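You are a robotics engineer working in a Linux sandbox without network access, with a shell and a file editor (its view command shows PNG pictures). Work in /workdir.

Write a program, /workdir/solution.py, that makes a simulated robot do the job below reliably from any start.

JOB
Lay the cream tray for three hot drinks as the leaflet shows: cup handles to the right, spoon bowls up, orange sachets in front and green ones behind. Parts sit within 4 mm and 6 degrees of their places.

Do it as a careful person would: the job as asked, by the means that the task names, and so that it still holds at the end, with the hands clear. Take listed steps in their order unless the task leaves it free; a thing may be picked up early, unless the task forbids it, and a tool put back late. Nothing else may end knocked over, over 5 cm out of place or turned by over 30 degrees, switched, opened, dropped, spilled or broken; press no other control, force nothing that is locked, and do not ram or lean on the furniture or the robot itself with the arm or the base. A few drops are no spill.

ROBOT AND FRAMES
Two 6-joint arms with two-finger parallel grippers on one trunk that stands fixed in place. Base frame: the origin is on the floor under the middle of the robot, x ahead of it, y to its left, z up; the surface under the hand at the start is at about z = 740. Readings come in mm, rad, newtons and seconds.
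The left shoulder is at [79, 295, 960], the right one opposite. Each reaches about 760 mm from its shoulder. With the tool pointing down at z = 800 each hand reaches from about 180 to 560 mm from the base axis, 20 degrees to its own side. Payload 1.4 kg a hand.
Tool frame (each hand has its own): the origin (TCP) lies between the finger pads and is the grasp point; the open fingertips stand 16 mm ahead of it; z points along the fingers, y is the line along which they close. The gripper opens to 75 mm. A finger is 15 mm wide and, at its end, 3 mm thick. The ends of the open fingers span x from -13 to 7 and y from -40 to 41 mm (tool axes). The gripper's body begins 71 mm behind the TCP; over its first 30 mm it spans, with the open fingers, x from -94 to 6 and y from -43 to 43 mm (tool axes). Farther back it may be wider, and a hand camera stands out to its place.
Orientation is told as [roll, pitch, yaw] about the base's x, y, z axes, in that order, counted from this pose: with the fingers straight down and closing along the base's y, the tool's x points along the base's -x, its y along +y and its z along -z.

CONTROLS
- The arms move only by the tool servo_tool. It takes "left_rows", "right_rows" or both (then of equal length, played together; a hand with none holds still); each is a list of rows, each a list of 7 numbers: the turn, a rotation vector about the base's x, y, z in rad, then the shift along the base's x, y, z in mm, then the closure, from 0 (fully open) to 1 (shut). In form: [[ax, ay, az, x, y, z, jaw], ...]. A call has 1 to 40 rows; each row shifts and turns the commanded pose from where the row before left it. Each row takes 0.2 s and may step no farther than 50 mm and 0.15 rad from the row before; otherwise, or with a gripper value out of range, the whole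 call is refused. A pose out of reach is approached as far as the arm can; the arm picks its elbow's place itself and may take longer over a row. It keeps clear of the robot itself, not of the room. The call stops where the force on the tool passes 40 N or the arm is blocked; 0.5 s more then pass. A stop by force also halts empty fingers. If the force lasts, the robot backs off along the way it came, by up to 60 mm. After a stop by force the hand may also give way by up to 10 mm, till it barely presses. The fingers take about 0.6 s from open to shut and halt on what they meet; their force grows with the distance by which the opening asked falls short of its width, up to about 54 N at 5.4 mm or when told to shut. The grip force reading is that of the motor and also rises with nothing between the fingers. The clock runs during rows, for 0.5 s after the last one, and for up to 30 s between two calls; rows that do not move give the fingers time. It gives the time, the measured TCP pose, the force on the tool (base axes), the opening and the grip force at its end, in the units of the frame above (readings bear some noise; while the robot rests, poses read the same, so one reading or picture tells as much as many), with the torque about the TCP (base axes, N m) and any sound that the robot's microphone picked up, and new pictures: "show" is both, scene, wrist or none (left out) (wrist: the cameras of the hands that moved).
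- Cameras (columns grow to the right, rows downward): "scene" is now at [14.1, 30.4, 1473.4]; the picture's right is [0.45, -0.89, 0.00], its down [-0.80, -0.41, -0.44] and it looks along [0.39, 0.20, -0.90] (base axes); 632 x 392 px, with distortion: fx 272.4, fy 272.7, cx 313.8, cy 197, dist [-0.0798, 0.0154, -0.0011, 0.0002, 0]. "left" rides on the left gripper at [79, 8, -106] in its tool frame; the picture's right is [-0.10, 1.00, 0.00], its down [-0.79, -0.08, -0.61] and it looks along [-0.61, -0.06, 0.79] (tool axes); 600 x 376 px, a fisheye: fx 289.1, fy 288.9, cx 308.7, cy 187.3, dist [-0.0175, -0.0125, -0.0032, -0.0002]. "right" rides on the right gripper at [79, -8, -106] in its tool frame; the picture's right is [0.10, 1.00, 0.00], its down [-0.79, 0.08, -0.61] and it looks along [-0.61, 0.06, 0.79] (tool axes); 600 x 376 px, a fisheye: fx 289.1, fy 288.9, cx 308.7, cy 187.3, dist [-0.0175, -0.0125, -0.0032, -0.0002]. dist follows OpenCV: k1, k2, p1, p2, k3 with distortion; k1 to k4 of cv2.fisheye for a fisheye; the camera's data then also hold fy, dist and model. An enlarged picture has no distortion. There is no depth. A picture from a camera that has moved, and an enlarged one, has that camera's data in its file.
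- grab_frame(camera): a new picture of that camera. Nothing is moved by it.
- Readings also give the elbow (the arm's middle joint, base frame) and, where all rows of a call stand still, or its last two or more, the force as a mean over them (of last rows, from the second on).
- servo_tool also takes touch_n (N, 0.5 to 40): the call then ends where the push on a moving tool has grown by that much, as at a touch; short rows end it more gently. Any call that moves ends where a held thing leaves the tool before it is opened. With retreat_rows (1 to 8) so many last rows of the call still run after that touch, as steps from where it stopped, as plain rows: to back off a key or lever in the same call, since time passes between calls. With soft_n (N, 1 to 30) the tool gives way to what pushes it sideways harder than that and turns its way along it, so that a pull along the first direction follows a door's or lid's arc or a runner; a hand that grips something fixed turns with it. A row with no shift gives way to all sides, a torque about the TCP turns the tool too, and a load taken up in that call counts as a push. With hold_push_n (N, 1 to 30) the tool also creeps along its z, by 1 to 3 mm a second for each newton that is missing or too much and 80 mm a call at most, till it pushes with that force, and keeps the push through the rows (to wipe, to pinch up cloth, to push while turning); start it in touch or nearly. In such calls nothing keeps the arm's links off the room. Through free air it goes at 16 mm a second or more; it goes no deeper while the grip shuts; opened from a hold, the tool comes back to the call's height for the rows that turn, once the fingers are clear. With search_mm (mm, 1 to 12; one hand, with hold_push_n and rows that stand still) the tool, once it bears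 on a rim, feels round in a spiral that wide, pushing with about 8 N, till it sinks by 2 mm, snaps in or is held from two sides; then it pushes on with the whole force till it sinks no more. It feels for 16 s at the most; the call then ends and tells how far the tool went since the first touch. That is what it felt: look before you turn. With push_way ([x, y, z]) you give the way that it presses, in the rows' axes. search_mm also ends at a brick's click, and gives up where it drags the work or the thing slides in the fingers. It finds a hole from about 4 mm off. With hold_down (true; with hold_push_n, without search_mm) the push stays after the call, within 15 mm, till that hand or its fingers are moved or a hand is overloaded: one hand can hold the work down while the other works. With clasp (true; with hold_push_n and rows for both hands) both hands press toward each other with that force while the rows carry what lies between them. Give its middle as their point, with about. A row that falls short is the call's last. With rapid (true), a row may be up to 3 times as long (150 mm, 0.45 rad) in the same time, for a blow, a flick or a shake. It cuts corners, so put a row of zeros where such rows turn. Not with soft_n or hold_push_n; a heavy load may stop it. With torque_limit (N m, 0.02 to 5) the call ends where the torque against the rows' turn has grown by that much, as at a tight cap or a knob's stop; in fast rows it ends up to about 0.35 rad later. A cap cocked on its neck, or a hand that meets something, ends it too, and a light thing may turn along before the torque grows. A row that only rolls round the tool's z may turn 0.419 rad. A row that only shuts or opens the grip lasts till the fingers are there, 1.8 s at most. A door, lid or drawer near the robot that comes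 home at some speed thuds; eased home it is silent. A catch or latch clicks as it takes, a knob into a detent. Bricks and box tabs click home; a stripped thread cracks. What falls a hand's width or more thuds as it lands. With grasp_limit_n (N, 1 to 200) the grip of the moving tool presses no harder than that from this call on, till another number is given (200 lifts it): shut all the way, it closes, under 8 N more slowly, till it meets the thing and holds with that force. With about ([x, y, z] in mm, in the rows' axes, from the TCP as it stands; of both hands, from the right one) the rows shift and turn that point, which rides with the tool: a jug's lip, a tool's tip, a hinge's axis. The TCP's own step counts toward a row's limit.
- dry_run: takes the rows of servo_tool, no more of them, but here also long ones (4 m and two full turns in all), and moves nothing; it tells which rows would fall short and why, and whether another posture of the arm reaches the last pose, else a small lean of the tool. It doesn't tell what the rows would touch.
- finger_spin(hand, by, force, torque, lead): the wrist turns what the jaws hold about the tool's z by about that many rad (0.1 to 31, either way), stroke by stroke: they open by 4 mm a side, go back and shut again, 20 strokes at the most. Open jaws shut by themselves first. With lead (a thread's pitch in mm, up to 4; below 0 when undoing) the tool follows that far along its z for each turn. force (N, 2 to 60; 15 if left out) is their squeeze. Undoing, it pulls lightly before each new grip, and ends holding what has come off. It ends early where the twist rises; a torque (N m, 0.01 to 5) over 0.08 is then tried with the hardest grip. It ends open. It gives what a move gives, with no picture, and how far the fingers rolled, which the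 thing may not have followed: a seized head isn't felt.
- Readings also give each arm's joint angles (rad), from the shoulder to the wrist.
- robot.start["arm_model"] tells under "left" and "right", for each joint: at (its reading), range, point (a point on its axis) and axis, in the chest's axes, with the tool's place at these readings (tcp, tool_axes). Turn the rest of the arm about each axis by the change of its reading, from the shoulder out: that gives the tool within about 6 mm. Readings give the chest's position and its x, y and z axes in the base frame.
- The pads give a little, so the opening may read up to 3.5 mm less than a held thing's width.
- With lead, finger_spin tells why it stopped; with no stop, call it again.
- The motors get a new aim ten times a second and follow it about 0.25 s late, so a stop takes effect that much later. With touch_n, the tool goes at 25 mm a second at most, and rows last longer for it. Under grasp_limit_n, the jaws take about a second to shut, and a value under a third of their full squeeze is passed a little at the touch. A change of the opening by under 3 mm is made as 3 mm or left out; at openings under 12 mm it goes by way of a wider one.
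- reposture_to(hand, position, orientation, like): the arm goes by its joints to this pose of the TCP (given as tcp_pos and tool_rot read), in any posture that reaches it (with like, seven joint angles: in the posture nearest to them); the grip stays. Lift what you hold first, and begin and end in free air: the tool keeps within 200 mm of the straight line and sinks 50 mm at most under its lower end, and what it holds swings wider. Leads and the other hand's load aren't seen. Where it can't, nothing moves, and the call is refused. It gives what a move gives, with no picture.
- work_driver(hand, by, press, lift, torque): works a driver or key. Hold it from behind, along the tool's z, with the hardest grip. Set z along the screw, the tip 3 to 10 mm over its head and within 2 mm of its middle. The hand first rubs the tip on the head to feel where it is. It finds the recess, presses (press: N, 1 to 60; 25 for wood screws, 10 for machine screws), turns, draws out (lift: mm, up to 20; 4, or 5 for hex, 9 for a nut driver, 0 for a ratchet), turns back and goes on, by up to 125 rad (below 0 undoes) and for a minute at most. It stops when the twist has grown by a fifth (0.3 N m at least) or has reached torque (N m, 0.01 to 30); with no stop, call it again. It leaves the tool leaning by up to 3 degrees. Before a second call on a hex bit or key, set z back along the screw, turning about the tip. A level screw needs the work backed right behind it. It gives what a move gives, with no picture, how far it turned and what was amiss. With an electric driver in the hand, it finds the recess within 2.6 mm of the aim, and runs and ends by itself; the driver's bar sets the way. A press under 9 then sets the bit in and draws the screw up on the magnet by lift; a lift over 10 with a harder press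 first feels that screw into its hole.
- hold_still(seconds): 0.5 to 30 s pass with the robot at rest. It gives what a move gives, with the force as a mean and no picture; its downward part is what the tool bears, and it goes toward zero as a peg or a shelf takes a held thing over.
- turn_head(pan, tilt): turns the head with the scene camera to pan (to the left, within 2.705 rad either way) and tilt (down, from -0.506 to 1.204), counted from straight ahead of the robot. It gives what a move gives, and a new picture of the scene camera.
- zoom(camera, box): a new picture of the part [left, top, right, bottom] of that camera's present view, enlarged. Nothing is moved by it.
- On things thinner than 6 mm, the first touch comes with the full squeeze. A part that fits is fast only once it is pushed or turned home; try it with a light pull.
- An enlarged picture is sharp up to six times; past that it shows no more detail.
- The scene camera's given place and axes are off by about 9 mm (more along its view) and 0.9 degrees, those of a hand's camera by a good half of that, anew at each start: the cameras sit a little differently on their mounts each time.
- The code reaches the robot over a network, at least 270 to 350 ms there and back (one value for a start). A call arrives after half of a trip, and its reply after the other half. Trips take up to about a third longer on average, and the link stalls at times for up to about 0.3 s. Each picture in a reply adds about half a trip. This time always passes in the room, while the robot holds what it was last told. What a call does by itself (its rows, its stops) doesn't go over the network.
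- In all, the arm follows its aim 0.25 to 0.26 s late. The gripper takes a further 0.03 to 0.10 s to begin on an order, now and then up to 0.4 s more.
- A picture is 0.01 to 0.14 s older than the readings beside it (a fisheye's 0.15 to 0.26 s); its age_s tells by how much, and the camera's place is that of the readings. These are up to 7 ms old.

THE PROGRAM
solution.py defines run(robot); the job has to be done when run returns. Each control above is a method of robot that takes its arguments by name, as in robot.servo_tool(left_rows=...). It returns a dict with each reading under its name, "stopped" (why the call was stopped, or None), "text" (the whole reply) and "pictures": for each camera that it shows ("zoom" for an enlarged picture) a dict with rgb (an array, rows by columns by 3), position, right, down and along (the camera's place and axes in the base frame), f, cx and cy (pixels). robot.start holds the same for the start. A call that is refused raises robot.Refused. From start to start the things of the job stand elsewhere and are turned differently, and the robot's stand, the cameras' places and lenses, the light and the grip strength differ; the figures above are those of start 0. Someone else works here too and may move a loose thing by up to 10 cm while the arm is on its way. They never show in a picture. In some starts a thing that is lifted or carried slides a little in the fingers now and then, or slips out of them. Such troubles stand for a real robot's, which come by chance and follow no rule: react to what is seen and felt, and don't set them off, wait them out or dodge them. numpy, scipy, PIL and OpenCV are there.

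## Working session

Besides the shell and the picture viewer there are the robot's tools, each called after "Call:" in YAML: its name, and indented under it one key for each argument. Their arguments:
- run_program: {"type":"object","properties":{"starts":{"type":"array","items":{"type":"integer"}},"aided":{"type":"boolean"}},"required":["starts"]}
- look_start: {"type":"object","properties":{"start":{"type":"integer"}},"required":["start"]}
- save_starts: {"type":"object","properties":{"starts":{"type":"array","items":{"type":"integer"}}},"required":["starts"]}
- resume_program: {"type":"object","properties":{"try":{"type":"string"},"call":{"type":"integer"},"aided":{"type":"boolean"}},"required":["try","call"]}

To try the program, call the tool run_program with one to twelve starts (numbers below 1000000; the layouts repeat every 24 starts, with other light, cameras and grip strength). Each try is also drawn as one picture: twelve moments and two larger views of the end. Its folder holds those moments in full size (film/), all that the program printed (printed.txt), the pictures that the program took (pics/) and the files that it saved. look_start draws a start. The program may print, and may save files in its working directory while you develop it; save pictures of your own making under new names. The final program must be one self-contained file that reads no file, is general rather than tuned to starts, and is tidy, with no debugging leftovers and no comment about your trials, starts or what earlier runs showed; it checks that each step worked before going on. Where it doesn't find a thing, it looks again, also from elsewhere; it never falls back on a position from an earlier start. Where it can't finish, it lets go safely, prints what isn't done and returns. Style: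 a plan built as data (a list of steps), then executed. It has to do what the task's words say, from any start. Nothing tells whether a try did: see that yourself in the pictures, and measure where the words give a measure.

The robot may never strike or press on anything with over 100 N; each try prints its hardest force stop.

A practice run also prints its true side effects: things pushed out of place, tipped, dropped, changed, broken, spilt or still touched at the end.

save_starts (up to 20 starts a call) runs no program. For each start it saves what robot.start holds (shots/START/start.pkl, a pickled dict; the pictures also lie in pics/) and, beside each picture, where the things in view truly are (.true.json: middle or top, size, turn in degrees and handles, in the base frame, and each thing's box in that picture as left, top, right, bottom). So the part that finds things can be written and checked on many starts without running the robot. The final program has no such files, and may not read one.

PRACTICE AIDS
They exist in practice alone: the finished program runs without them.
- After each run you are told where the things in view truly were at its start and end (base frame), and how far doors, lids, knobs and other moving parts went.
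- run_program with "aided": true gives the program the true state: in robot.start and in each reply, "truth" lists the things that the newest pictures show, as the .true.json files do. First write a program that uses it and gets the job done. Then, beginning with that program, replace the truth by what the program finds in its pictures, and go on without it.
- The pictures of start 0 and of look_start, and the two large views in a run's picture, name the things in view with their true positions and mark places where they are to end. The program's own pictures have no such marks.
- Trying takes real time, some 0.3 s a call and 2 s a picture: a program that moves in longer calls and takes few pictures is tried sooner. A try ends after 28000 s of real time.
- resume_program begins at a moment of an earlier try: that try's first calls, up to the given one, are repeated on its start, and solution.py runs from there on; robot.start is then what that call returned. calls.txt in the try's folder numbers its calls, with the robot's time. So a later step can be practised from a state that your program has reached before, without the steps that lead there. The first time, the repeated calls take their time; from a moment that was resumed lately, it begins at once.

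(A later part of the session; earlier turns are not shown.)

```bash
cd /workdir; cat src/e_world.py
```

```text
# ------------------------------------------------------------------ what the robot knows of its table

WORK_AREA = np.array([[180.0, -580.0], [820.0, 880.0]])
ROBOT_PLATE = block(0, 0, 172, 432, 800, 863)
HEAD_POSES = ((0.3, 1.0), (0.1, 0.9), (0.6, 0.9))      # pan and tilt
NOWHERE = shift(z=-3000)
HEAD_CAMERA_SPREAD = (9, 9, 12, 1, 1, 1)
STEADY = (1e-3,) * 6
FOUND, FOUND_LEVEL = (10, 10, 4, 8, 8, 8), (8, 8, 0.3, 0.1, 0.1, 5)
TRAY_DRIFT = (0.5, 0.5, 1e-3, 1e-3, 1e-3, 0.15)
SEEN_FROM_AFAR = (2.5, 2.5, 2.0, 1.0, 1.0, 2.0)
SLIDING = np.array([1, 0, 1, 0, 1, 0])      # the ways in which a thing can slide between the fingers
SEEN_WELL, BORNE_OUT = 25, 0.5
CREAM = np.array([1.0, 0.98, 0.88])


def spread(deviations):
    return np.diag(np.square(deviations, dtype=float))


def shaded(points, eye, spheres):
    """Which of the points lie behind one of the spheres; those round the eye itself do not count."""
    ranges = np.linalg.norm(points - eye, axis=1, keepdims=True)
    centres, radii = spheres[:, :3] - eye, spheres[:, 3]
    distances = np.linalg.norm(centres, axis=1)
    ahead = (points - eye) / ranges @ centres.T
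    crossed = (distances ** 2 - ahead ** 2 < radii ** 2) & (ahead > 0) & (ahead < ranges + radii)
    return crossed[:, distances > radii + 15].any(1)


@dataclass(eq=False)
class Thing:
    """A thing whose pose is kept in the frame of its support, so that it moves along with that."""
    name: str
    shape: Shape
    colour: int = ANY
    local: np.ndarray = None
    covariance: np.ndarray = None
    support: "Thing" = None
    last: np.ndarray = None     # its pose when it was lost

    @property
    def lost(self):
        return self.pose[2, 3] < 0

    @property
    def lift(self):
        """How far it has to be lifted to be clear of all that stands round it."""
        return max(self.shape.lift, self.support.shape.wall if self.support else 0)

    @property
    def frame(self):
        return self.support.pose if self.support else np.eye(4)

    @property
    def pose(self):
        return self.frame @ self.local

    @pose.setter
    def pose(self, T):
        self.local = inverse(self.frame) @ T

    @property
    def level(self):
        return self.support.level + 1 if self.support else 0

    @property
    def solids(self):
        return [solid.moved(self.pose) for solid in self.shape.solids]

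    @property
    def middle(self):
        return apply(self.pose, self.shape.middle)

    def put(self, T, deviations, support=None):
        self.support, self.covariance = support, spread(deviations)
        self.pose = T

    def lose(self):
        self.last = self.pose
        self.put(NOWHERE, FOUND)

    def seen(self, T, covariance, doubt=STEADY):
        """Take in a fitted pose."""
        self.pose, self.covariance = T, covariance + spread(self.shape.drift) + spread(doubt)
        if not self.shape.flat and tilt_of(T) < 3.0:
            self.pose = upright(*self.middle - self.shape.middle, yaw_of(T))
            keep = np.array([1, 1, 1, 0.3, 0.3, 1])
            self.covariance = self.covariance * np.outer(keep, keep)


class World:
    """The things on the table, placed in the frame of the head camera, and the ways to look at them."""

    def __init__(self, robot, arms):
        self.robot, self.arms, self.things = robot, arms, []
        self.scene = self.tray = None
        self.whites = {}

    def other(self, arm):
        return self.arms[arm is self.arms[0]]

    def riders(self, thing):
        return [other for other in self.things if thing and other.support is thing]

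    def solids(self, but=()):
        return [ROBOT_PLATE] + [solid for thing in self.things if thing not in but for solid in thing.solids]

    def hidden(self, view, points, thing=None):
        """Which of the points lie behind another thing or behind the robot."""
        eye = view.pose[:3, 3]
        hidden = np.zeros(len(points), bool)
        for solid in self.solids(but=[thing]):
            hidden |= solid.hides(points, eye, 0.3)
        for arm in self.arms:
            own = arm is view.arm
            hidden |= shaded(points, eye, arm.spheres(view.pose @ inverse(arm.mount) if own else None) + [0, 0, 0, 2 - own])
        return hidden

    def outline(self, view, thing):
        edges = thing.shape.edges(apply(inverse(thing.pose), view.pose[:3, 3]), thing.colour)
        edges = edges[view.shows(view.pixels(apply(thing.pose, edges.at)))]
        return edges[~self.hidden(view, apply(thing.pose, edges.at), thing)]

    def fit(self, views, things, reaches, landmarks=(), camera=spread(STEADY), start=None):
        """Fit the first view's camera, with this covariance, and the things to the pictures; landmarks stay put.

        A thing in the hand that took the first view moves with the camera, and within the fingers.
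        """
        eye, origin, arm = views[0], views[0].pose, views[0].arm
        poses, frames = [thing.pose for thing in things], [inverse(thing.frame) for thing in things]

        def assume(x):
            eye.pose = nudged(origin, x[:6])
            for thing, T, frame, delta in zip(things, poses, frames, x[6:].reshape(-1, 6)):
                if arm and thing is arm.held:
                    thing.local = eye.pose @ inverse(arm.mount) @ nudged(np.eye(4), delta) @ arm.first_grip
                else:
                    thing.local = frame @ nudged(T, delta)
        prior = block_diag(camera, *[thing.covariance for thing in things])
        start = None if start is None else np.pad(start, (0, len(prior) - len(start)))
        return fit_edges(list(product(views, [*things, *landmarks])), self.outline, assume, prior, reaches, start)

    def balance(self, view):
        """Learn from the tray's cream floor how white looks to this camera."""
        points = apply(self.tray.pose, [(x, y, TRAY.FLOOR) for x in range(-105, 20, 15) for y in range(-180, 181, 15)])
        points = points[view.shows(view.pixels(points)) & ~self.hidden(view, points, self.tray)]
        if len(points) > 20:
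            self.whites[view.arm] = np.median(view.sample(view.pixels(points)), axis=0) / CREAM

    def colours(self, view, pixels):
        return view.sample(pixels) / self.whites.get(view.arm, 200.0)

    def colour_seen(self, view, thing):
        """How much of what lies just within the thing's outline has its colour."""
        edges = self.outline(view, thing)
        edges = edges[edges.kind == thing.colour].moved(thing.pose)
        if thing.colour == ANY or len(edges) < 5:
            return 1.0
        uv, normal = edge_pixels(view, edges)
        scale = view.focal[0] / norm(thing.middle - view.pose[:3, 3])
        return colour_share(self.colours(view, uv - normal * max(1.8 * scale, 1.5)), thing.colour)

    def zoom(self, point, radius):
        """An enlarged picture of the head camera round a point."""
        scene = self.scene
        middle = scene.pixels(point)
        half = min(radius / norm(point - scene.pose[:3, 3]) * scene.focal[0], scene.height / 2)
        middle = np.clip(middle, half, np.array([scene.width, scene.height]) - half)
        box = [float(v) for v in (*middle - half, *middle + half)]
        return View(self.robot.zoom(camera="scene", box=box)["pictures"]["zoom"], scene.pose)

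    def close_up(self, thing):
        return self.zoom(thing.middle, max(1.15 * thing.shape.radius, 165))

    def overview(self):
        return [self.zoom(np.array([400.0, y, MAT]), 440) for y in (480, -150)]

    def open_ground(self, view, thing):
        """A picture that is 1 where nothing that is known stands in the way."""
        v, u = np.mgrid[:view.height:6, :view.width:6]
        rays = view.rays(np.c_[u.ravel(), v.ravel()]) @ view.pose[:3, :3].T
        points = view.pose[:3, 3] + rays * (MAT + 22 - view.pose[2, 3]) / np.minimum(rays[:, 2:], -0.05)
        free = ~self.hidden(view, points, thing).reshape(v.shape)
        return cv2.resize(free.astype(np.float32), (view.width, view.height))

    def sightings(self, view, thing, area, rests):
        """Poses within the area at which the thing's outline would suit the picture, with their merits."""
        shape, ground, found = thing.shape, self.open_ground(view, thing), []
        distance = norm(view.pose[:3, 3] - [*np.mean(area, axis=0), MAT])
        step, cell = 4.0, 4.0 * np.clip(distance // 16, 12, 50)
        axis = np.arange(-cell / 2 - step, cell / 2 + step + 0.1, step)
        shifts = np.stack(np.meshgrid(axis, axis, [0]), -1).reshape(-1, 3)
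        blur = round(float(np.clip(2.0 * view.focal[0] / distance, 1.2, 3.0)), 1)
        for x, y in product(*[np.arange(low + cell / 2, high + cell / 2, cell) for low, high in area.T]):
            if view.shows(view.pixels(shifts[::7] + [x, y, MAT])).mean() < 0.2:
                continue
            for rest in rests:
                T = shift(x, y, MAT) @ rest
                edges = shape.body(apply(inverse(T), view.pose[:3, 3]), thing.colour).thinned(shape.samples).moved(T)
                uv = view.pixels(edges.at[:, None] + shifts)
                shown = view.sample(uv, ground) * view.shows(uv)
                normal = edge_pixels(view, edges)[1]
                merit = edge_merit(view, uv, normal, edges.kind, blur)
                merit = edges.weight @ (merit * shown) / np.maximum(edges.weight @ shown, 0.65 * edges.weight.sum())
                peaks = np.flatnonzero((maximum_filter(merit.reshape(len(axis), -1), 5).ravel() == merit) & (merit > 0.05))
                coloured = edges.kind == thing.colour
                if thing.colour != ANY and coloured.any() and len(peaks):
                    within = (uv[:, peaks] - 2 * blur * normal[:, None])[coloured].swapaxes(0, 1)
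                    merit[peaks] *= 0.2 + np.minimum(colour_share(self.colours(view, within), thing.colour), 0.6)
                found += [(merit[i], view, pose(shifts[i]) @ T) for i in peaks]
        return found

    def face(self, view, thing):
        """Turn a round thing so that its handle or its tubes suit the picture."""
        trials = []
        for yaw in np.arange(0, thing.shape.period, 4.0):
            T = thing.pose @ turn(Z, yaw)
            marks = thing.shape.marks(apply(inverse(T), view.pose[:3, 3]), thing.colour)
            if marks is None:
                return
            if len(marks):
                uv, normal = edge_pixels(view, marks.moved(T))
                merit = edge_merit(view, uv[:, None], normal, marks.kind, 1.2)[:, 0] * view.shows(uv)
                trials.append((merit.sum() / (len(marks) + 10), yaw))
        if trials:
            thing.pose = thing.pose @ turn(Z, max(trials)[1])

    def quality(self, view, thing, fit):
        return fit.support(thing) * min(1, fit.seen(thing) / SEEN_WELL, 2.5 * self.colour_seen(view, thing))

    def pin_down(self, view, thing):
        """Fit a thing whose pose is known only roughly, from several beginnings. Returns how good the best fit is."""
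        rough, best = thing.pose, (0.0, thing.pose, thing.covariance)
        doubt = spread(FOUND if thing.shape.tips else FOUND_LEVEL)
        beginnings = [(0, 0, 0, 0, 0), (4, 0, 0, 0, 0), (-4, 0, 0, 0, 0), (0, 4, 0, 0, 0), (0, -4, 0, 0, 0)]
        if thing.shape.tips:
            beginnings += [(0, 0, 0, 11, 0), (0, 0, 0, -11, 0), (0, 0, 0, 0, 11), (0, 0, 0, 0, -11)]
        for delta in beginnings:
            thing.pose, thing.covariance = rough, doubt
            start = nudged(pose(thing.middle), [*delta, 0]) @ inverse(pose(thing.middle)) @ rough
            self.fit([view], [thing], WIDE[:3], start=np.r_[np.zeros(6), difference(start, rough)])
            self.face(view, thing)
            fit = self.fit([view], [thing], WIDE[1:])
            merit = self.quality(view, thing, fit)
            if merit > best[0]:
                best = merit, thing.pose, fit.covariance[6:, 6:]
            if merit > 0.85:
                break
        thing.pose, thing.covariance = best[1:]
        return best[0]

    def candidates(self, thing, views, area, rests):
        """The few likeliest poses of the thing, each with the view that shows it."""
        thing.pose = NOWHERE
        others, chosen = self.solids(but=[thing]), []
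        found = sorted((s for view in views for s in self.sightings(view, thing, area, rests)), key=lambda s: -s[0])
        for merit, view, T in found:
            core = apply(T, thing.shape.middle)
            if len(chosen) == 4 or merit < 0.6 * found[0][0] and chosen:
                break
            if all(solid.distance(core) > 0 for solid in others) and all(norm(core - c) > 25 for c, _, _ in chosen):
                chosen.append((core, view, T))
        return [candidate[1:] for candidate in chosen]

    def search(self, thing, views, area=WORK_AREA):
        """Look for a lost thing all over the area. Returns whether it was found."""
        best = BORNE_OUT, NOWHERE, thing.covariance
        for view, T in (c for rests in thing.shape.rests for c in self.candidates(thing, views, area, rests)):
            thing.pose = T
            quality = self.pin_down(view if view.arm else self.close_up(thing), thing)
            note("sighting", thing.name, T[:3, 3], 0, round(quality, 2))
            best = max(best, (quality, thing.pose, thing.covariance), key=lambda b: b[0])
            if quality > 0.7:
                break
        thing.pose = best[1]
        if not thing.lost:
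            thing.seen(best[1], best[2], SEEN_FROM_AFAR if thing.shape.tips else np.multiply(SEEN_FROM_AFAR, [1, 1, 1, .1, .1, .3]))
        return not thing.lost

    def search_at(self, thing, places):
        """Look for a lost thing at these places. Returns whether it was found."""
        best = 0.62, NOWHERE, None
        for place in places:
            T = min(place.poses(), key=lambda T: norm(difference(T, thing.last)[3:]))
            thing.put(T, (3, 3, 0.5, 3, 3, 8), place.support)
            view = self.close_up(thing)
            self.face(view, thing)
            quality = self.quality(view, thing, self.fit([view], [thing], WIDE))
            note("  sought at", thing.name, T[:3, 3], quality)
            best = max(best, (quality, thing.pose, place.support), key=lambda b: b[0])
        thing.put(best[1], SEEN_FROM_AFAR, best[2])
        return not thing.lost

    def doubts(self, views, thing):
        """Whether the head's pictures speak against the pose that the thing is believed to have."""
        view, before = max(views, key=lambda view: len(self.outline(view, thing))), (thing.local, thing.covariance)
        thing.covariance = spread((2, 2, 1, 1, 1, 2) if thing.shape.tips else (1, 1, 0.3, 0.1, 0.1, 0.3))
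        fit = self.fit([view], [thing], NEAR)
        quality = self.quality(view, thing, fit)
        thing.local, thing.covariance = before
        note("doubt", thing.name, quality, fit.seen(thing))
        return fit.seen(thing) >= SEEN_WELL and quality < 0.45

    def measure(self, thing):
        """Fit a thing that stands on another to a close picture of the head camera."""
        view, before = self.zoom(thing.middle, 125), (thing.local, thing.covariance)
        thing.covariance = spread((2, 2, 0.3, 0.7, 0.7, 3))
        fit = self.fit([view], [thing], WIDE[1:])
        note("measure", thing, fit)
        if fit.seen(thing) >= SEEN_WELL and fit.support(thing) > BORNE_OUT:
            thing.seen(thing.pose, fit.covariance[6:, 6:])
        else:
            thing.local, thing.covariance = before

    def find_tray(self):
        """Find the tray, and by it the true pose of the head camera."""
        tray = Thing("tray", TRAY)
        for pan, tilt in HEAD_POSES:
            self.scene = View(self.robot.turn_head(pan=pan, tilt=tilt)["pictures"]["scene"])
            views = self.overview()
            for _, T in (c for rests in TRAY.rests for c in self.candidates(tray, views, WORK_AREA, rests)):
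                tray.put(T, (30, 30, 0.1, 0.02, 0.02, 4))
                view = self.close_up(tray)
                fit = self.fit([view], [tray], VERY_WIDE + WIDE, camera=spread(HEAD_CAMERA_SPREAD))
                if fit.support(tray) > 0.6:
                    self.scene.pose, self.tray = view.pose, tray
                    tray.covariance = spread(TRAY_DRIFT)
                    self.things.append(tray)
                    self.balance(view)
                    return
        raise Trouble("the tray is not in view")

    def expect(self, name, shape, colour):
        """A thing that is yet to be found."""
        self.things.append(Thing(name, shape, colour, self.tray.pose))
        self.things[-1].lose()
        return self.things[-1]

    def add(self, name, shape, support, local):
        thing = Thing(name, shape, ANY, local, spread((1.5, 1.5, 0.2, 0.5, 1.5, 1.5)), support)
        self.things.append(thing)
        return thing

    def find_sachets(self, box):
        """Read the colour that stands in each slot of the supply box."""
        box.shape = BOX
        sachets = [self.add("sachet", SACHET, box, shift(x, y, BOX.FLOOR)) for x, y in slot_places(0, 0)]
        view = self.close_up(box)
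        band = np.array([(-3, y, z) for y in np.linspace(-25, 25, 11) for z in (72, 75, 78)])
        for sachet in sachets:
            seen = self.colours(view, view.pixels(apply(sachet.pose, band)))
            colour = max(("orange", "purple", "green"), key=lambda name: colour_share(seen, COLOURS[name]))
            sachet.name, sachet.colour = colour + " sachet", COLOURS[colour]
            note(colour, colour_share(seen, sachet.colour))
        self.fit([view], [box, *sachets], WIDE[1:])

    def find_spoons(self, stand):
        spoons = [self.add("spoon", SPOON, stand, shift(x, 0, STAND.FLOOR)) for x in STAND.HOLES]
        self.fit([self.close_up(stand)], [stand, *spoons], WIDE[1:])

    def hand_view(self, arm):
        picture = arm.play_rows([], show="wrist")["pictures"][arm.name]
        return View(picture, arm.tool @ arm.mount, arm)

    def look_at_fingers(self, view):
        """Learn how the camera sits on the hand."""
        arm = view.arm
        fingers, mount = Thing("fingers", Fingers(arm.width), local=np.eye(4)), arm.mount
        edges, view.pose = fingers.shape.body(None, ANY), mount

        def assume(x):
            view.pose = nudged(mount, x)
        start = np.r_[mount[:3, :2] @ best_shift(view, edges, 30) * -0.42, 0, 0, 0]
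        fit = fit_edges([(view, fingers)], lambda *_: edges, assume, arm.covariance[MOUNT, MOUNT], WIDE, start)
        note("fingers", fit.x, fit.support(fingers))
        if fit.support(fingers) > BORNE_OUT:
            arm.learn(np.eye(len(arm.errors))[MOUNT], fit.x, fit.covariance)
        view.pose = arm.tool @ arm.mount

    def look(self, arm, things=(), helpers=(), extra=(), view=None):
        """Fit the hand, these things and what it holds to a picture of its camera and any of the head's.

        Helpers are fitted too but need not show. Returns the things that the pictures do not bear out; unless there
        are none, nothing is learnt.
        """
        view, tray = view or self.hand_view(arm), self.tray
        things = [*things, *([arm.held] if arm.held else [])]
        loose = [*things, *helpers, tray]
        camera, jacobian = arm.camera_belief()
        doubt = jacobian @ arm.covariance @ jacobian.T
        before, attempts = [(thing.local, thing.covariance) for thing in loose], []
        for boldly in (False, True):
            view.pose, start = camera, np.zeros(6 + 6 * len(loose))
            tray.covariance = spread(TRAY_DRIFT if extra else STEADY)
            if arm.held:
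                arm.held.covariance = spread(arm.held.shape.play)
                start[6 * len(things):6 * len(things) + 6] = difference(arm.grip @ inverse(arm.first_grip), np.eye(4))
            if boldly:
                self.guess_shifts([view, *extra], things, start)
            fit = self.fit([view, *extra], loose, VERY_WIDE if boldly else WIDE, camera=doubt, start=start)
            supports = {thing: fit.support(thing) for thing in (*things, tray) if fit.seen(thing) >= (80 if thing is tray else 10)}
            known = list(supports.values()) or [0]
            attempts.append((np.mean(known) - 0.05 * boldly, fit, supports, view.pose, [thing.pose for thing in loose]))
            for thing, state in zip(loose, before):
                thing.local, thing.covariance = state
            if min(known) > 0.65:
                break
        _, fit, supports, view.pose, poses = max(attempts, key=lambda attempt: attempt[0])
        note("look", arm, fit, things, len(attempts))
        record(self, view, extra, loose, poses)
        missed = [thing for thing, support in supports.items() if support < 0.42]
        if missed:
            return missed
        for i, (thing, T) in sorted(enumerate(zip(loose, poses), 1), key=lambda entry: entry[1][0].level):
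            part = slice(6 * i, 6 * i + 6)
            if thing is arm.held:
                arm.grip = arm.mount @ inverse(view.pose) @ T
                if extra or norm(fit.x[part] / thing.shape.play) > 3:
                    arm.first_grip = nudged(np.eye(4), fit.x[part] * (SLIDING if thing.shape.flat else 1)) @ arm.first_grip
            elif thing in supports or fit.support(thing) > BORNE_OUT:
                thing.seen(T, fit.covariance[part, part])
        arm.learn(jacobian, fit.x[:6], fit.covariance[:6, :6])
        return []

    def guess_shifts(self, views, things, start):
        """Where a fit from the believed poses fails, begin it from the best shift of each outline in the pictures."""
        arm = views[0].arm
        for i, thing in enumerate([self.tray, *things]):
            view, edges = max(((view, self.outline(view, thing)) for view in views[:None if i else 1]), key=lambda v: len(v[1]))
            if len(edges) < (10 if i else 80) or thing.support in things:
                continue
            edges = edges.moved(thing.pose)
            middle = view.pixels(edges.at).mean(0)
            seen, expected = view.rays([middle + best_shift(view, edges, 22 if i else 40), middle]) @ view.pose[:3, :3].T
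            distance = norm(edges.at.mean(0) - view.pose[:3, 3])
            if i == 0:
                start[3:6] = np.cross(seen, expected) / DEG
            elif thing is arm.held:
                start[6 * i:6 * i + 3] += distance * (seen - expected) @ arm.tool[:3, :3] * SLIDING[:3]
                thing.covariance = spread(thing.shape.play * (1 + 3 * SLIDING if thing.shape.flat else np.full(6, 3)))
            else:
                start[6 * i:6 * i + 3] = distance * (rotvec_matrix(start[3:6] * DEG * (view is views[0])) @ seen - expected)
                thing.covariance = thing.covariance + spread((6, 6, 2, 3, 3, 4) if thing.shape.tips else (6, 6, 0, 0, 0, 2))
```

```bash
cd /workdir; cat src/f_plan.py
```

```text
# ------------------------------------------------------------------ choosing grasps and ways

TRUNK = drum(70, 860, 1600, -20, 0)
HOVER, ROOMY = 24.0, 20.0
MEETING_SPOTS = [(x, y, MAT + z) for x in (340, 400) for y in (-90, -30, 30, 90) for z in (170, 230)]
MEETING_TURNS = Rotation.from_euler("ZYZ", list(product(range(0, 360, 20), range(10, 100, 20), range(0, 360, 20))),
                                    degrees=True).as_matrix()


@dataclass(eq=False)
class Place:
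    """Where a thing is to stand: on what, at which pose in that one's frame, and under how high a rim."""
    support: Thing
    pose: np.ndarray
    rim: float = 0.0
    lift: float = 35.0      # how far above it the thing is clear of all that stands round it
    period: float = 0.0     # the turn after which it is right again; 0 if any turn is

    def poses(self):
        return self.support.pose @ self.pose @ np.array([turn(Z, yaw) for yaw in np.arange(0, 360, self.period or 15.0)])

    def error(self, thing):
        """By how many mm and degrees the thing is off."""
        T = inverse(self.support.pose @ self.pose) @ thing.pose
        twist = abs(wrap(yaw_of(T), self.period)) if self.period else 0.0
        return norm(apply(T, thing.shape.middle) - thing.shape.middle), float(np.hypot(tilt_of(T), twist))

    def holds(self, thing):
        """Whether the thing stands here, however badly."""
        return self.error(thing)[0] < 14

    def receive(self, thing):
        """A thing that is let go here comes to stand at a known height, unless it hangs on the rim."""
        frame = self.support.pose @ self.pose
        T = inverse(frame) @ thing.pose
        if thing.shape.flat:
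            thing.put(frame @ shift(z=-T[2, 3]) @ T, (1.5, 1.5, 0.3, 3, 3, 3), self.support)
        else:
            thing.put(thing.pose, (1.5, 1.5, 1.5, 2, 2, 2), self.support)

    def seat(self, thing):
        """A thing that is seen to stand flat here is at a known height."""
        frame = self.support.pose @ self.pose
        T = inverse(frame) @ thing.pose
        if not thing.shape.flat and tilt_of(T) < 3 and abs(T[2, 3]) < 2.5:
            thing.put(frame @ upright(*T[:2, 3], 0, yaw_of(T)), (0.5, 0.5, 0.1, 0.1, 0.1, 2), self.support)


@dataclass(eq=False)
class Move:
    """One arm takes a thing with this grasp, and the thing goes to the goal, if need be through the other hand."""
    cost: float
    thing: Thing
    arm: Arm = None
    grasp: np.ndarray = None
    goal: Place = None
    passed: bool = False
    final: bool = False

    def __lt__(self, other):
        return self.cost < other.cost


class Room:
    """The solids and spheres that a moving arm has to keep clear of."""

    def __init__(self, solids, spheres=np.zeros((0, 4)), floor=MAT):
        self.solids, self.spheres, self.floor = solids, spheres, floor

    def clearance(self, spheres):
        """The least gap for each set of spheres (..., n, 4), up to ROOMY mm."""
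        flat = spheres.reshape(-1, 4)
        centres, gaps = flat[:, :3], np.minimum(flat[:, 2] - flat[:, 3] - self.floor, ROOMY)
        lows, highs = (centres - flat[:, 3:]).T.copy(), (centres + flat[:, 3:]).T.copy()
        for solid in self.solids:
            reach, near = np.abs(solid.frame[:3, :3]) @ solid.half + ROOMY, slice(None)
            for axis, middle in enumerate(solid.frame[:3, 3]):
                within = (lows[axis, near] < middle + reach[axis]) & (highs[axis, near] > middle - reach[axis])
                near = near[within] if axis else np.flatnonzero(within)
            gaps[near] = np.minimum(gaps[near], solid.distance(centres[near]) - flat[near, 3])
        if len(self.spheres):
            gaps = np.minimum(gaps, (cdist(centres, self.spheres[:, :3]) - self.spheres[:, 3]).min(1) - flat[:, 3])
        return gaps.reshape(spheres.shape[:-1]).min(-1)


def padded_hand(arm, width):
    """The hand's spheres, grown by what is doubtful about their places: more, the farther from the fingertips."""
    spheres = hand_spheres(width, arm.side)
    spheres[:, 3] += np.clip(-spheres[:, 2] / 25 - 0.5, 0, 4)
    return spheres


def padded_arm(arm, tools):
    return arm.chain.spheres(arm.chain.joints(tools))[..., 1:, :] + [0, 0, 0, 6]


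def strain(q):
    """The cost of postures: it grows near the joints' limits and is endless beyond them."""
    slack = np.minimum(q - LIMITS[:, 0], LIMITS[:, 1] - q)
    cost = (np.maximum(1 - slack / [.3, .3, .5, .15, .6, .3], 0) ** 2).sum(-1)
    return np.where(slack.min(-1) > 0, 2.5 * cost, np.inf)


def crowding(gap):
    return np.where(gap > -1.5, (np.maximum(9 - gap, 0) / 3.2) ** 2 + 3 * np.maximum(2 - gap, 0) ** 2, np.inf)


def raised(tools, height):
    return shift(z=height) @ tools


def leaned(tools, pivots, degrees):
    return pose(pivots) @ turn(Y, -degrees) @ pose(-pivots) @ tools


def lifted(shape, tools, foot, height, early=False):
    """The tools that have lifted a thing off this point. They lean it once it is free, or early."""
    return raised(leaned(tools, foot, shape.lean * np.clip((height - (0 if early else 54)) / 30, 0, 1)), height)


def backed_off(shape, tools, distance, early=False):
    """The tools moved back out of a grasp: upward, as far as that lies in the plane of the fingers."""
    closing = tools[..., :3, 1]
    way = -tools[..., :3, 2] if shape.slim else unit(Z - closing * closing[..., 2:])
    tips = apply(tools, FINGERTIP * Z)
    return pose(way * distance) @ leaned(tools, tips, early * shape.lean * np.clip(distance / shape.depth, 0, 1))


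class Planner:
    def __init__(self, world):
        self.world, self.shunned = world, defaultdict(float)

    def room(self, but, floor=MAT, arm=None):
        return Room([TRUNK, *self.world.solids(but)], *([arm.spheres()] if arm else []), floor=floor)

    def costs(self, arm, thing, tools, foot, lift, floor, rise):
        """The cost of taking or leaving the thing with these tool poses: for a straight lift, and one that leans early."""
        shape, flat, room = thing.shape, tools.reshape(-1, 4, 4), self.room([thing], floor)
        _, first, index = np.unique(np.round(flat.reshape(-1, 16) + 0.0013, 2), axis=0, return_index=True, return_inverse=True)
        flat = flat[first]
        costs = np.full((2, len(flat)), np.inf)
        for early in range(1 + bool(shape.lean)):
            holding = np.array([lifted(shape, flat, foot, share * lift, early) for share in (0, 0.3, 0.6, 1)])
            free = np.array([backed_off(shape, raised(flat, rise), shape.depth * share + hover, early)
                             for share, hover in ((0, 0), (0.5, 0), (1, 0), (1, HOVER))])
            cost = strain(arm.angles(np.vstack([holding, free]))).max(0) + 2 * early
            cost += (np.arccos(np.clip(-flat[:, 2, 2], -1, 1)) / (35 * DEG)) ** 2
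            usable = np.flatnonzero(cost < costs[0])
            if len(usable):
                gaps = [room.clearance(moved_spheres(holding[:, usable], padded_hand(arm, shape.width))),
                        room.clearance(moved_spheres(free[:, usable], padded_hand(arm, shape.gap))),
                        room.clearance(padded_arm(arm, holding[::3, usable]))]
                costs[early, usable] = cost[usable] + crowding(np.vstack(gaps).min(0))
        return costs[:, index.ravel()].reshape(2, *tools.shape[:-2])

    def taking(self, arm, thing, grasps):
        """Costs by the kind of lift, the twist and the grasp."""
        shape, T = thing.shape, thing.pose
        floor = min(MAT, apply(T, shape.skin)[:, 2].min() + 18 * np.sin(tilt_of(T) * DEG))
        twists = np.array(shape.twists[:None if tilt_of(T) < 8 else 1])[:, None]
        tools = T @ np.array([turn(Z, twist) for twist in twists])[:, None] @ grasps
        twisting = np.where(shape.turnable(grasps) | (twists == 0), (twists / 20) ** 2, np.inf)
        return self.costs(arm, thing, tools, T[:3, 3], thing.lift, floor, 0.0) + twisting

    def leaving(self, arm, thing, place, grasps):
        """Costs by the kind of lift, the place's turn and the grasp."""
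        poses = place.poses()
        return self.costs(arm, thing, poses[:, None] @ grasps, poses[0, :3, 3], place.lift, MAT, thing.shape.rise)

    def shun(self, move):
        """Make grasps like the one of a move that went wrong dearer."""
        likeness = np.trace(move.thing.shape.grasps[:, :3, :3] @ move.grasp[:3, :3].T, axis1=1, axis2=2)
        self.shunned[move.arm, move.thing] += 3 * np.exp(4 * (likeness - 3))

    def route(self, thing, place, stations):
        """The next move: straight to the place if that goes well, else to a station or through the other hand."""
        arms, grasps, awkwardness = self.world.arms, thing.shape.grasps, thing.shape.awkwardness
        first = np.array([self.taking(arm, thing, grasps).min((0, 1)) + awkwardness + self.shunned[arm, thing] for arm in arms])
        last = np.array([self.leaving(arm, thing, place, grasps).min((0, 1)) for arm in arms])
        goals, ends = [place], [last]
        for station in stations if (first + last).min() > 9 else ():
            there = np.full((len(station.poses()), *first.shape), np.inf)
            for i, usable in enumerate(np.isfinite(np.minimum(first, last)) | thing.shape.slim):
                if usable.any():
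                    there[:, i, usable] = self.leaving(arms[i], thing, station, grasps[usable]).min(0)
            for k, costs in enumerate(there):
                turned = replace(station, pose=station.pose @ turn(Z, k * station.period), period=360)
                goals.append(turned if station.period else station)
                ends.append(costs + 4 + (costs + last + awkwardness).min())
        ends = np.array(ends)
        goal, i, k = np.unravel_index((first + ends).argmin(), ends.shape)
        best = Move((first + ends).min(), thing, arms[i], grasps[k], goals[goal])
        for i, (giver, taker) in enumerate((arms, arms[::-1]) if thing.shape.slim and best.cost > 9 else ()):
            onward = ends[:, 1 - i].min(0)
            pairs = [(first[i, k] + (onward + self.beside(giver, grasps[k], taker, thing, onward)).min(), k)
                     for k in np.argsort(first[i])[:16] if np.isfinite(first[i, k])]
            for cost, k in sorted(pairs)[:6]:
                if cost + 4 < best.cost:
                    cost, j, _ = self.meeting(giver, grasps[k], taker, thing, onward)
                    best = min(best, Move(first[i, k] + cost + 4, thing, giver, grasps[k], goals[ends[:, 1 - i, j].argmin()], True))
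        return best

    @staticmethod
    def beside(giver, grasp, taker, thing, costs):
        """The cost of each of the taker's grasps beside the giver's hand, as far as its other costs are finite."""
        shape, usable = thing.shape, np.isfinite(costs)
        tools, result = shape.grasps[usable], np.full(len(costs), np.inf)
        if usable.any():
            room = Room([], moved_spheres(grasp, padded_hand(giver, shape.gap)), -np.inf)
            hands = moved_spheres(np.array([tools, tools @ shift(z=-30)]), padded_hand(taker, shape.gap))
            result[usable] = crowding(0.7 * room.clearance(hands).min(0) - 4)
        return result

    def meeting(self, giver, grasp, taker, thing, costs):
        """The cost, the number of the taker's grasp and the thing's pose in the air for the best way to pass it on."""
        shape, eye, room = thing.shape, self.world.scene.pose[:3, 3], self.room([thing])
        costs = costs + self.beside(giver, grasp, taker, thing, costs)
        poses = np.array([pose(spot) @ pose(np.zeros((len(MEETING_TURNS), 3)), MEETING_TURNS) @ pose(-shape.middle)
                          for spot in MEETING_SPOTS]).reshape(-1, 4, 4)

        def effort(arm, tools):
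            tools = np.array([tools, tools @ shift(z=-shape.depth - HOVER)])
            return 0.5 * strain(arm.angles(tools)).max(0) + (1 + tools[0, :, 2, 2]) ** 2
        given = effort(giver, poses @ grasp) + 2 * (1 - np.abs((unit(eye - poses[:, :3, 3]) * poses[:, :3, 0]).sum(1)))
        poses, given = poses[np.isfinite(given)], given[np.isfinite(given)]
        best = np.inf, 0, None
        for k in np.argsort(costs)[:5]:
            total = costs[k] + given + effort(taker, poses @ shape.grasps[k])
            for i in np.argsort(total)[:40]:
                if total[i] < best[0]:
                    tools = poses[i] @ grasp, poses[i] @ shape.grasps[k]
                    links = [padded_arm(arm, T) for arm, T in zip((giver, taker), tools)]
                    hands = [moved_spheres(T, padded_hand(arm, shape.gap)) for arm, T in zip((giver, taker), tools)]
                    if min(room.clearance(np.vstack(links + hands) + [0, 0, 0, 10]), Room([], hands[1]).clearance(links[0]),
                           Room([], np.vstack([links[0], hands[0]])).clearance(links[1])) >= ROOMY:
                        hidden = shaded(apply(poses[i], shape.skin), eye, np.vstack(links + hands)).mean()
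                        best = min(best, (total[i] + 3 * hidden, k, poses[i]), key=lambda b: b[0])
        return best

    def gauge(self, arm, margin=ROOMY):
        """A function that tells for tool poses how clear the arm is with what it holds, up to the margin."""
        load = [arm.held, *self.world.riders(arm.held)] if arm.held else []
        room = self.room(load, arm=self.world.other(arm))
        skins = [np.pad(apply(inverse(arm.tool) @ thing.pose, thing.shape.skin), ((0, 0), (0, 1))) for thing in load]
        hand = np.vstack([padded_hand(arm, arm.width), *skins]) + [0, 0, 0, margin - ROOMY]
        return lambda tools: np.minimum(room.clearance(moved_spheres(tools, hand)), room.clearance(padded_arm(arm, tools)))

    def way(self, arm, goal, margin=ROOMY):
        """Angles through which the arm can swing to these, clear of everything."""
        gauge = self.gauge(arm, margin)

        def clearance(q):
            tools = arm.tool_at(q)
            gap = gauge(tools)
            if arm.held and arm.held.shape.full:
                gap = np.where((tools @ arm.grip)[..., 2, 2] > np.cos(24 * DEG), gap, -np.inf)
            return gap, tools[..., :3, 3]

        nodes = np.array([arm.q, goal, *self.waypoints(arm, arm.q), *self.waypoints(arm, goal)])
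        nodes = np.vstack([nodes[:2], nodes[2:][np.isfinite(strain(nodes[2:]))]])
        gaps, _ = clearance(nodes)
        keep = (gaps >= ROOMY) | (np.arange(len(nodes)) < 2)
        nodes, gaps = nodes[keep], gaps[keep]
        lengths = cdist(nodes * [1, 1, 1, .5, .5, .3], nodes * [1, 1, 1, .5, .5, .3]) + 0.25

        def passable(i, j):
            q = nodes[i] + np.linspace(0, 1, int(14 * lengths[i, j]) + 5)[:, None] * (nodes[j] - nodes[i])
            gap, at = clearance(q)
            ends = [gaps[k] - 2 + 0.12 * np.linalg.norm(at - at[end], axis=1) for k, end in ((i, 0), (j, -1))]
            return (gap >= np.minimum(ROOMY - 2, np.minimum(*ends))).all()

        queue, reached = [(0.0, 0.0, [0])], set()
        while queue:
            _, length, path = heappop(queue)
            if path[-1] in reached or len(path) > 1 and not passable(*path[-2:]):
                continue
            if path[-1] == 1:
                return nodes[path[1:]]
            reached.add(path[-1])
            for j in set(range(len(nodes))) - reached:
                further = length + lengths[path[-1], j]
                heappush(queue, (further + (j != 1) * lengths[j, 1], further, path + [j]))
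        raise Trouble(f"no free way for the {arm.name} arm")

    @staticmethod
    def waypoints(arm, q):
        """Postures above, behind and beside this one."""
        tool = arm.tool_at(q)
        out = unit((tool[:3, 3] - [60, 300 * arm.side, 0]) * [1, 1, 0])
        poses = [pose(up * Z - back * out) @ tool for up, back in
                 ((25, 0), (50, 0), (90, 0), (140, 0), (40, 30), (80, 50), (130, 70), (180, 120), (110, -60), (0, 50))]
        poses += [tool @ shift(z=-back) for back in (40, 90)]
        high = [np.r_[q[0] + swerve, shoulder, elbow, wrist, yaw, q[5]] for swerve in (-0.4, 0, 0.4)
                for shoulder, elbow, wrist, yaw in ((.25, 1.55, 1.34, 1.57), (.45, 1.25, 1.3, 1.57), (.1, 1.6, .9, q[4]))]
        return [*arm.angles(np.array(poses)), *high]
```

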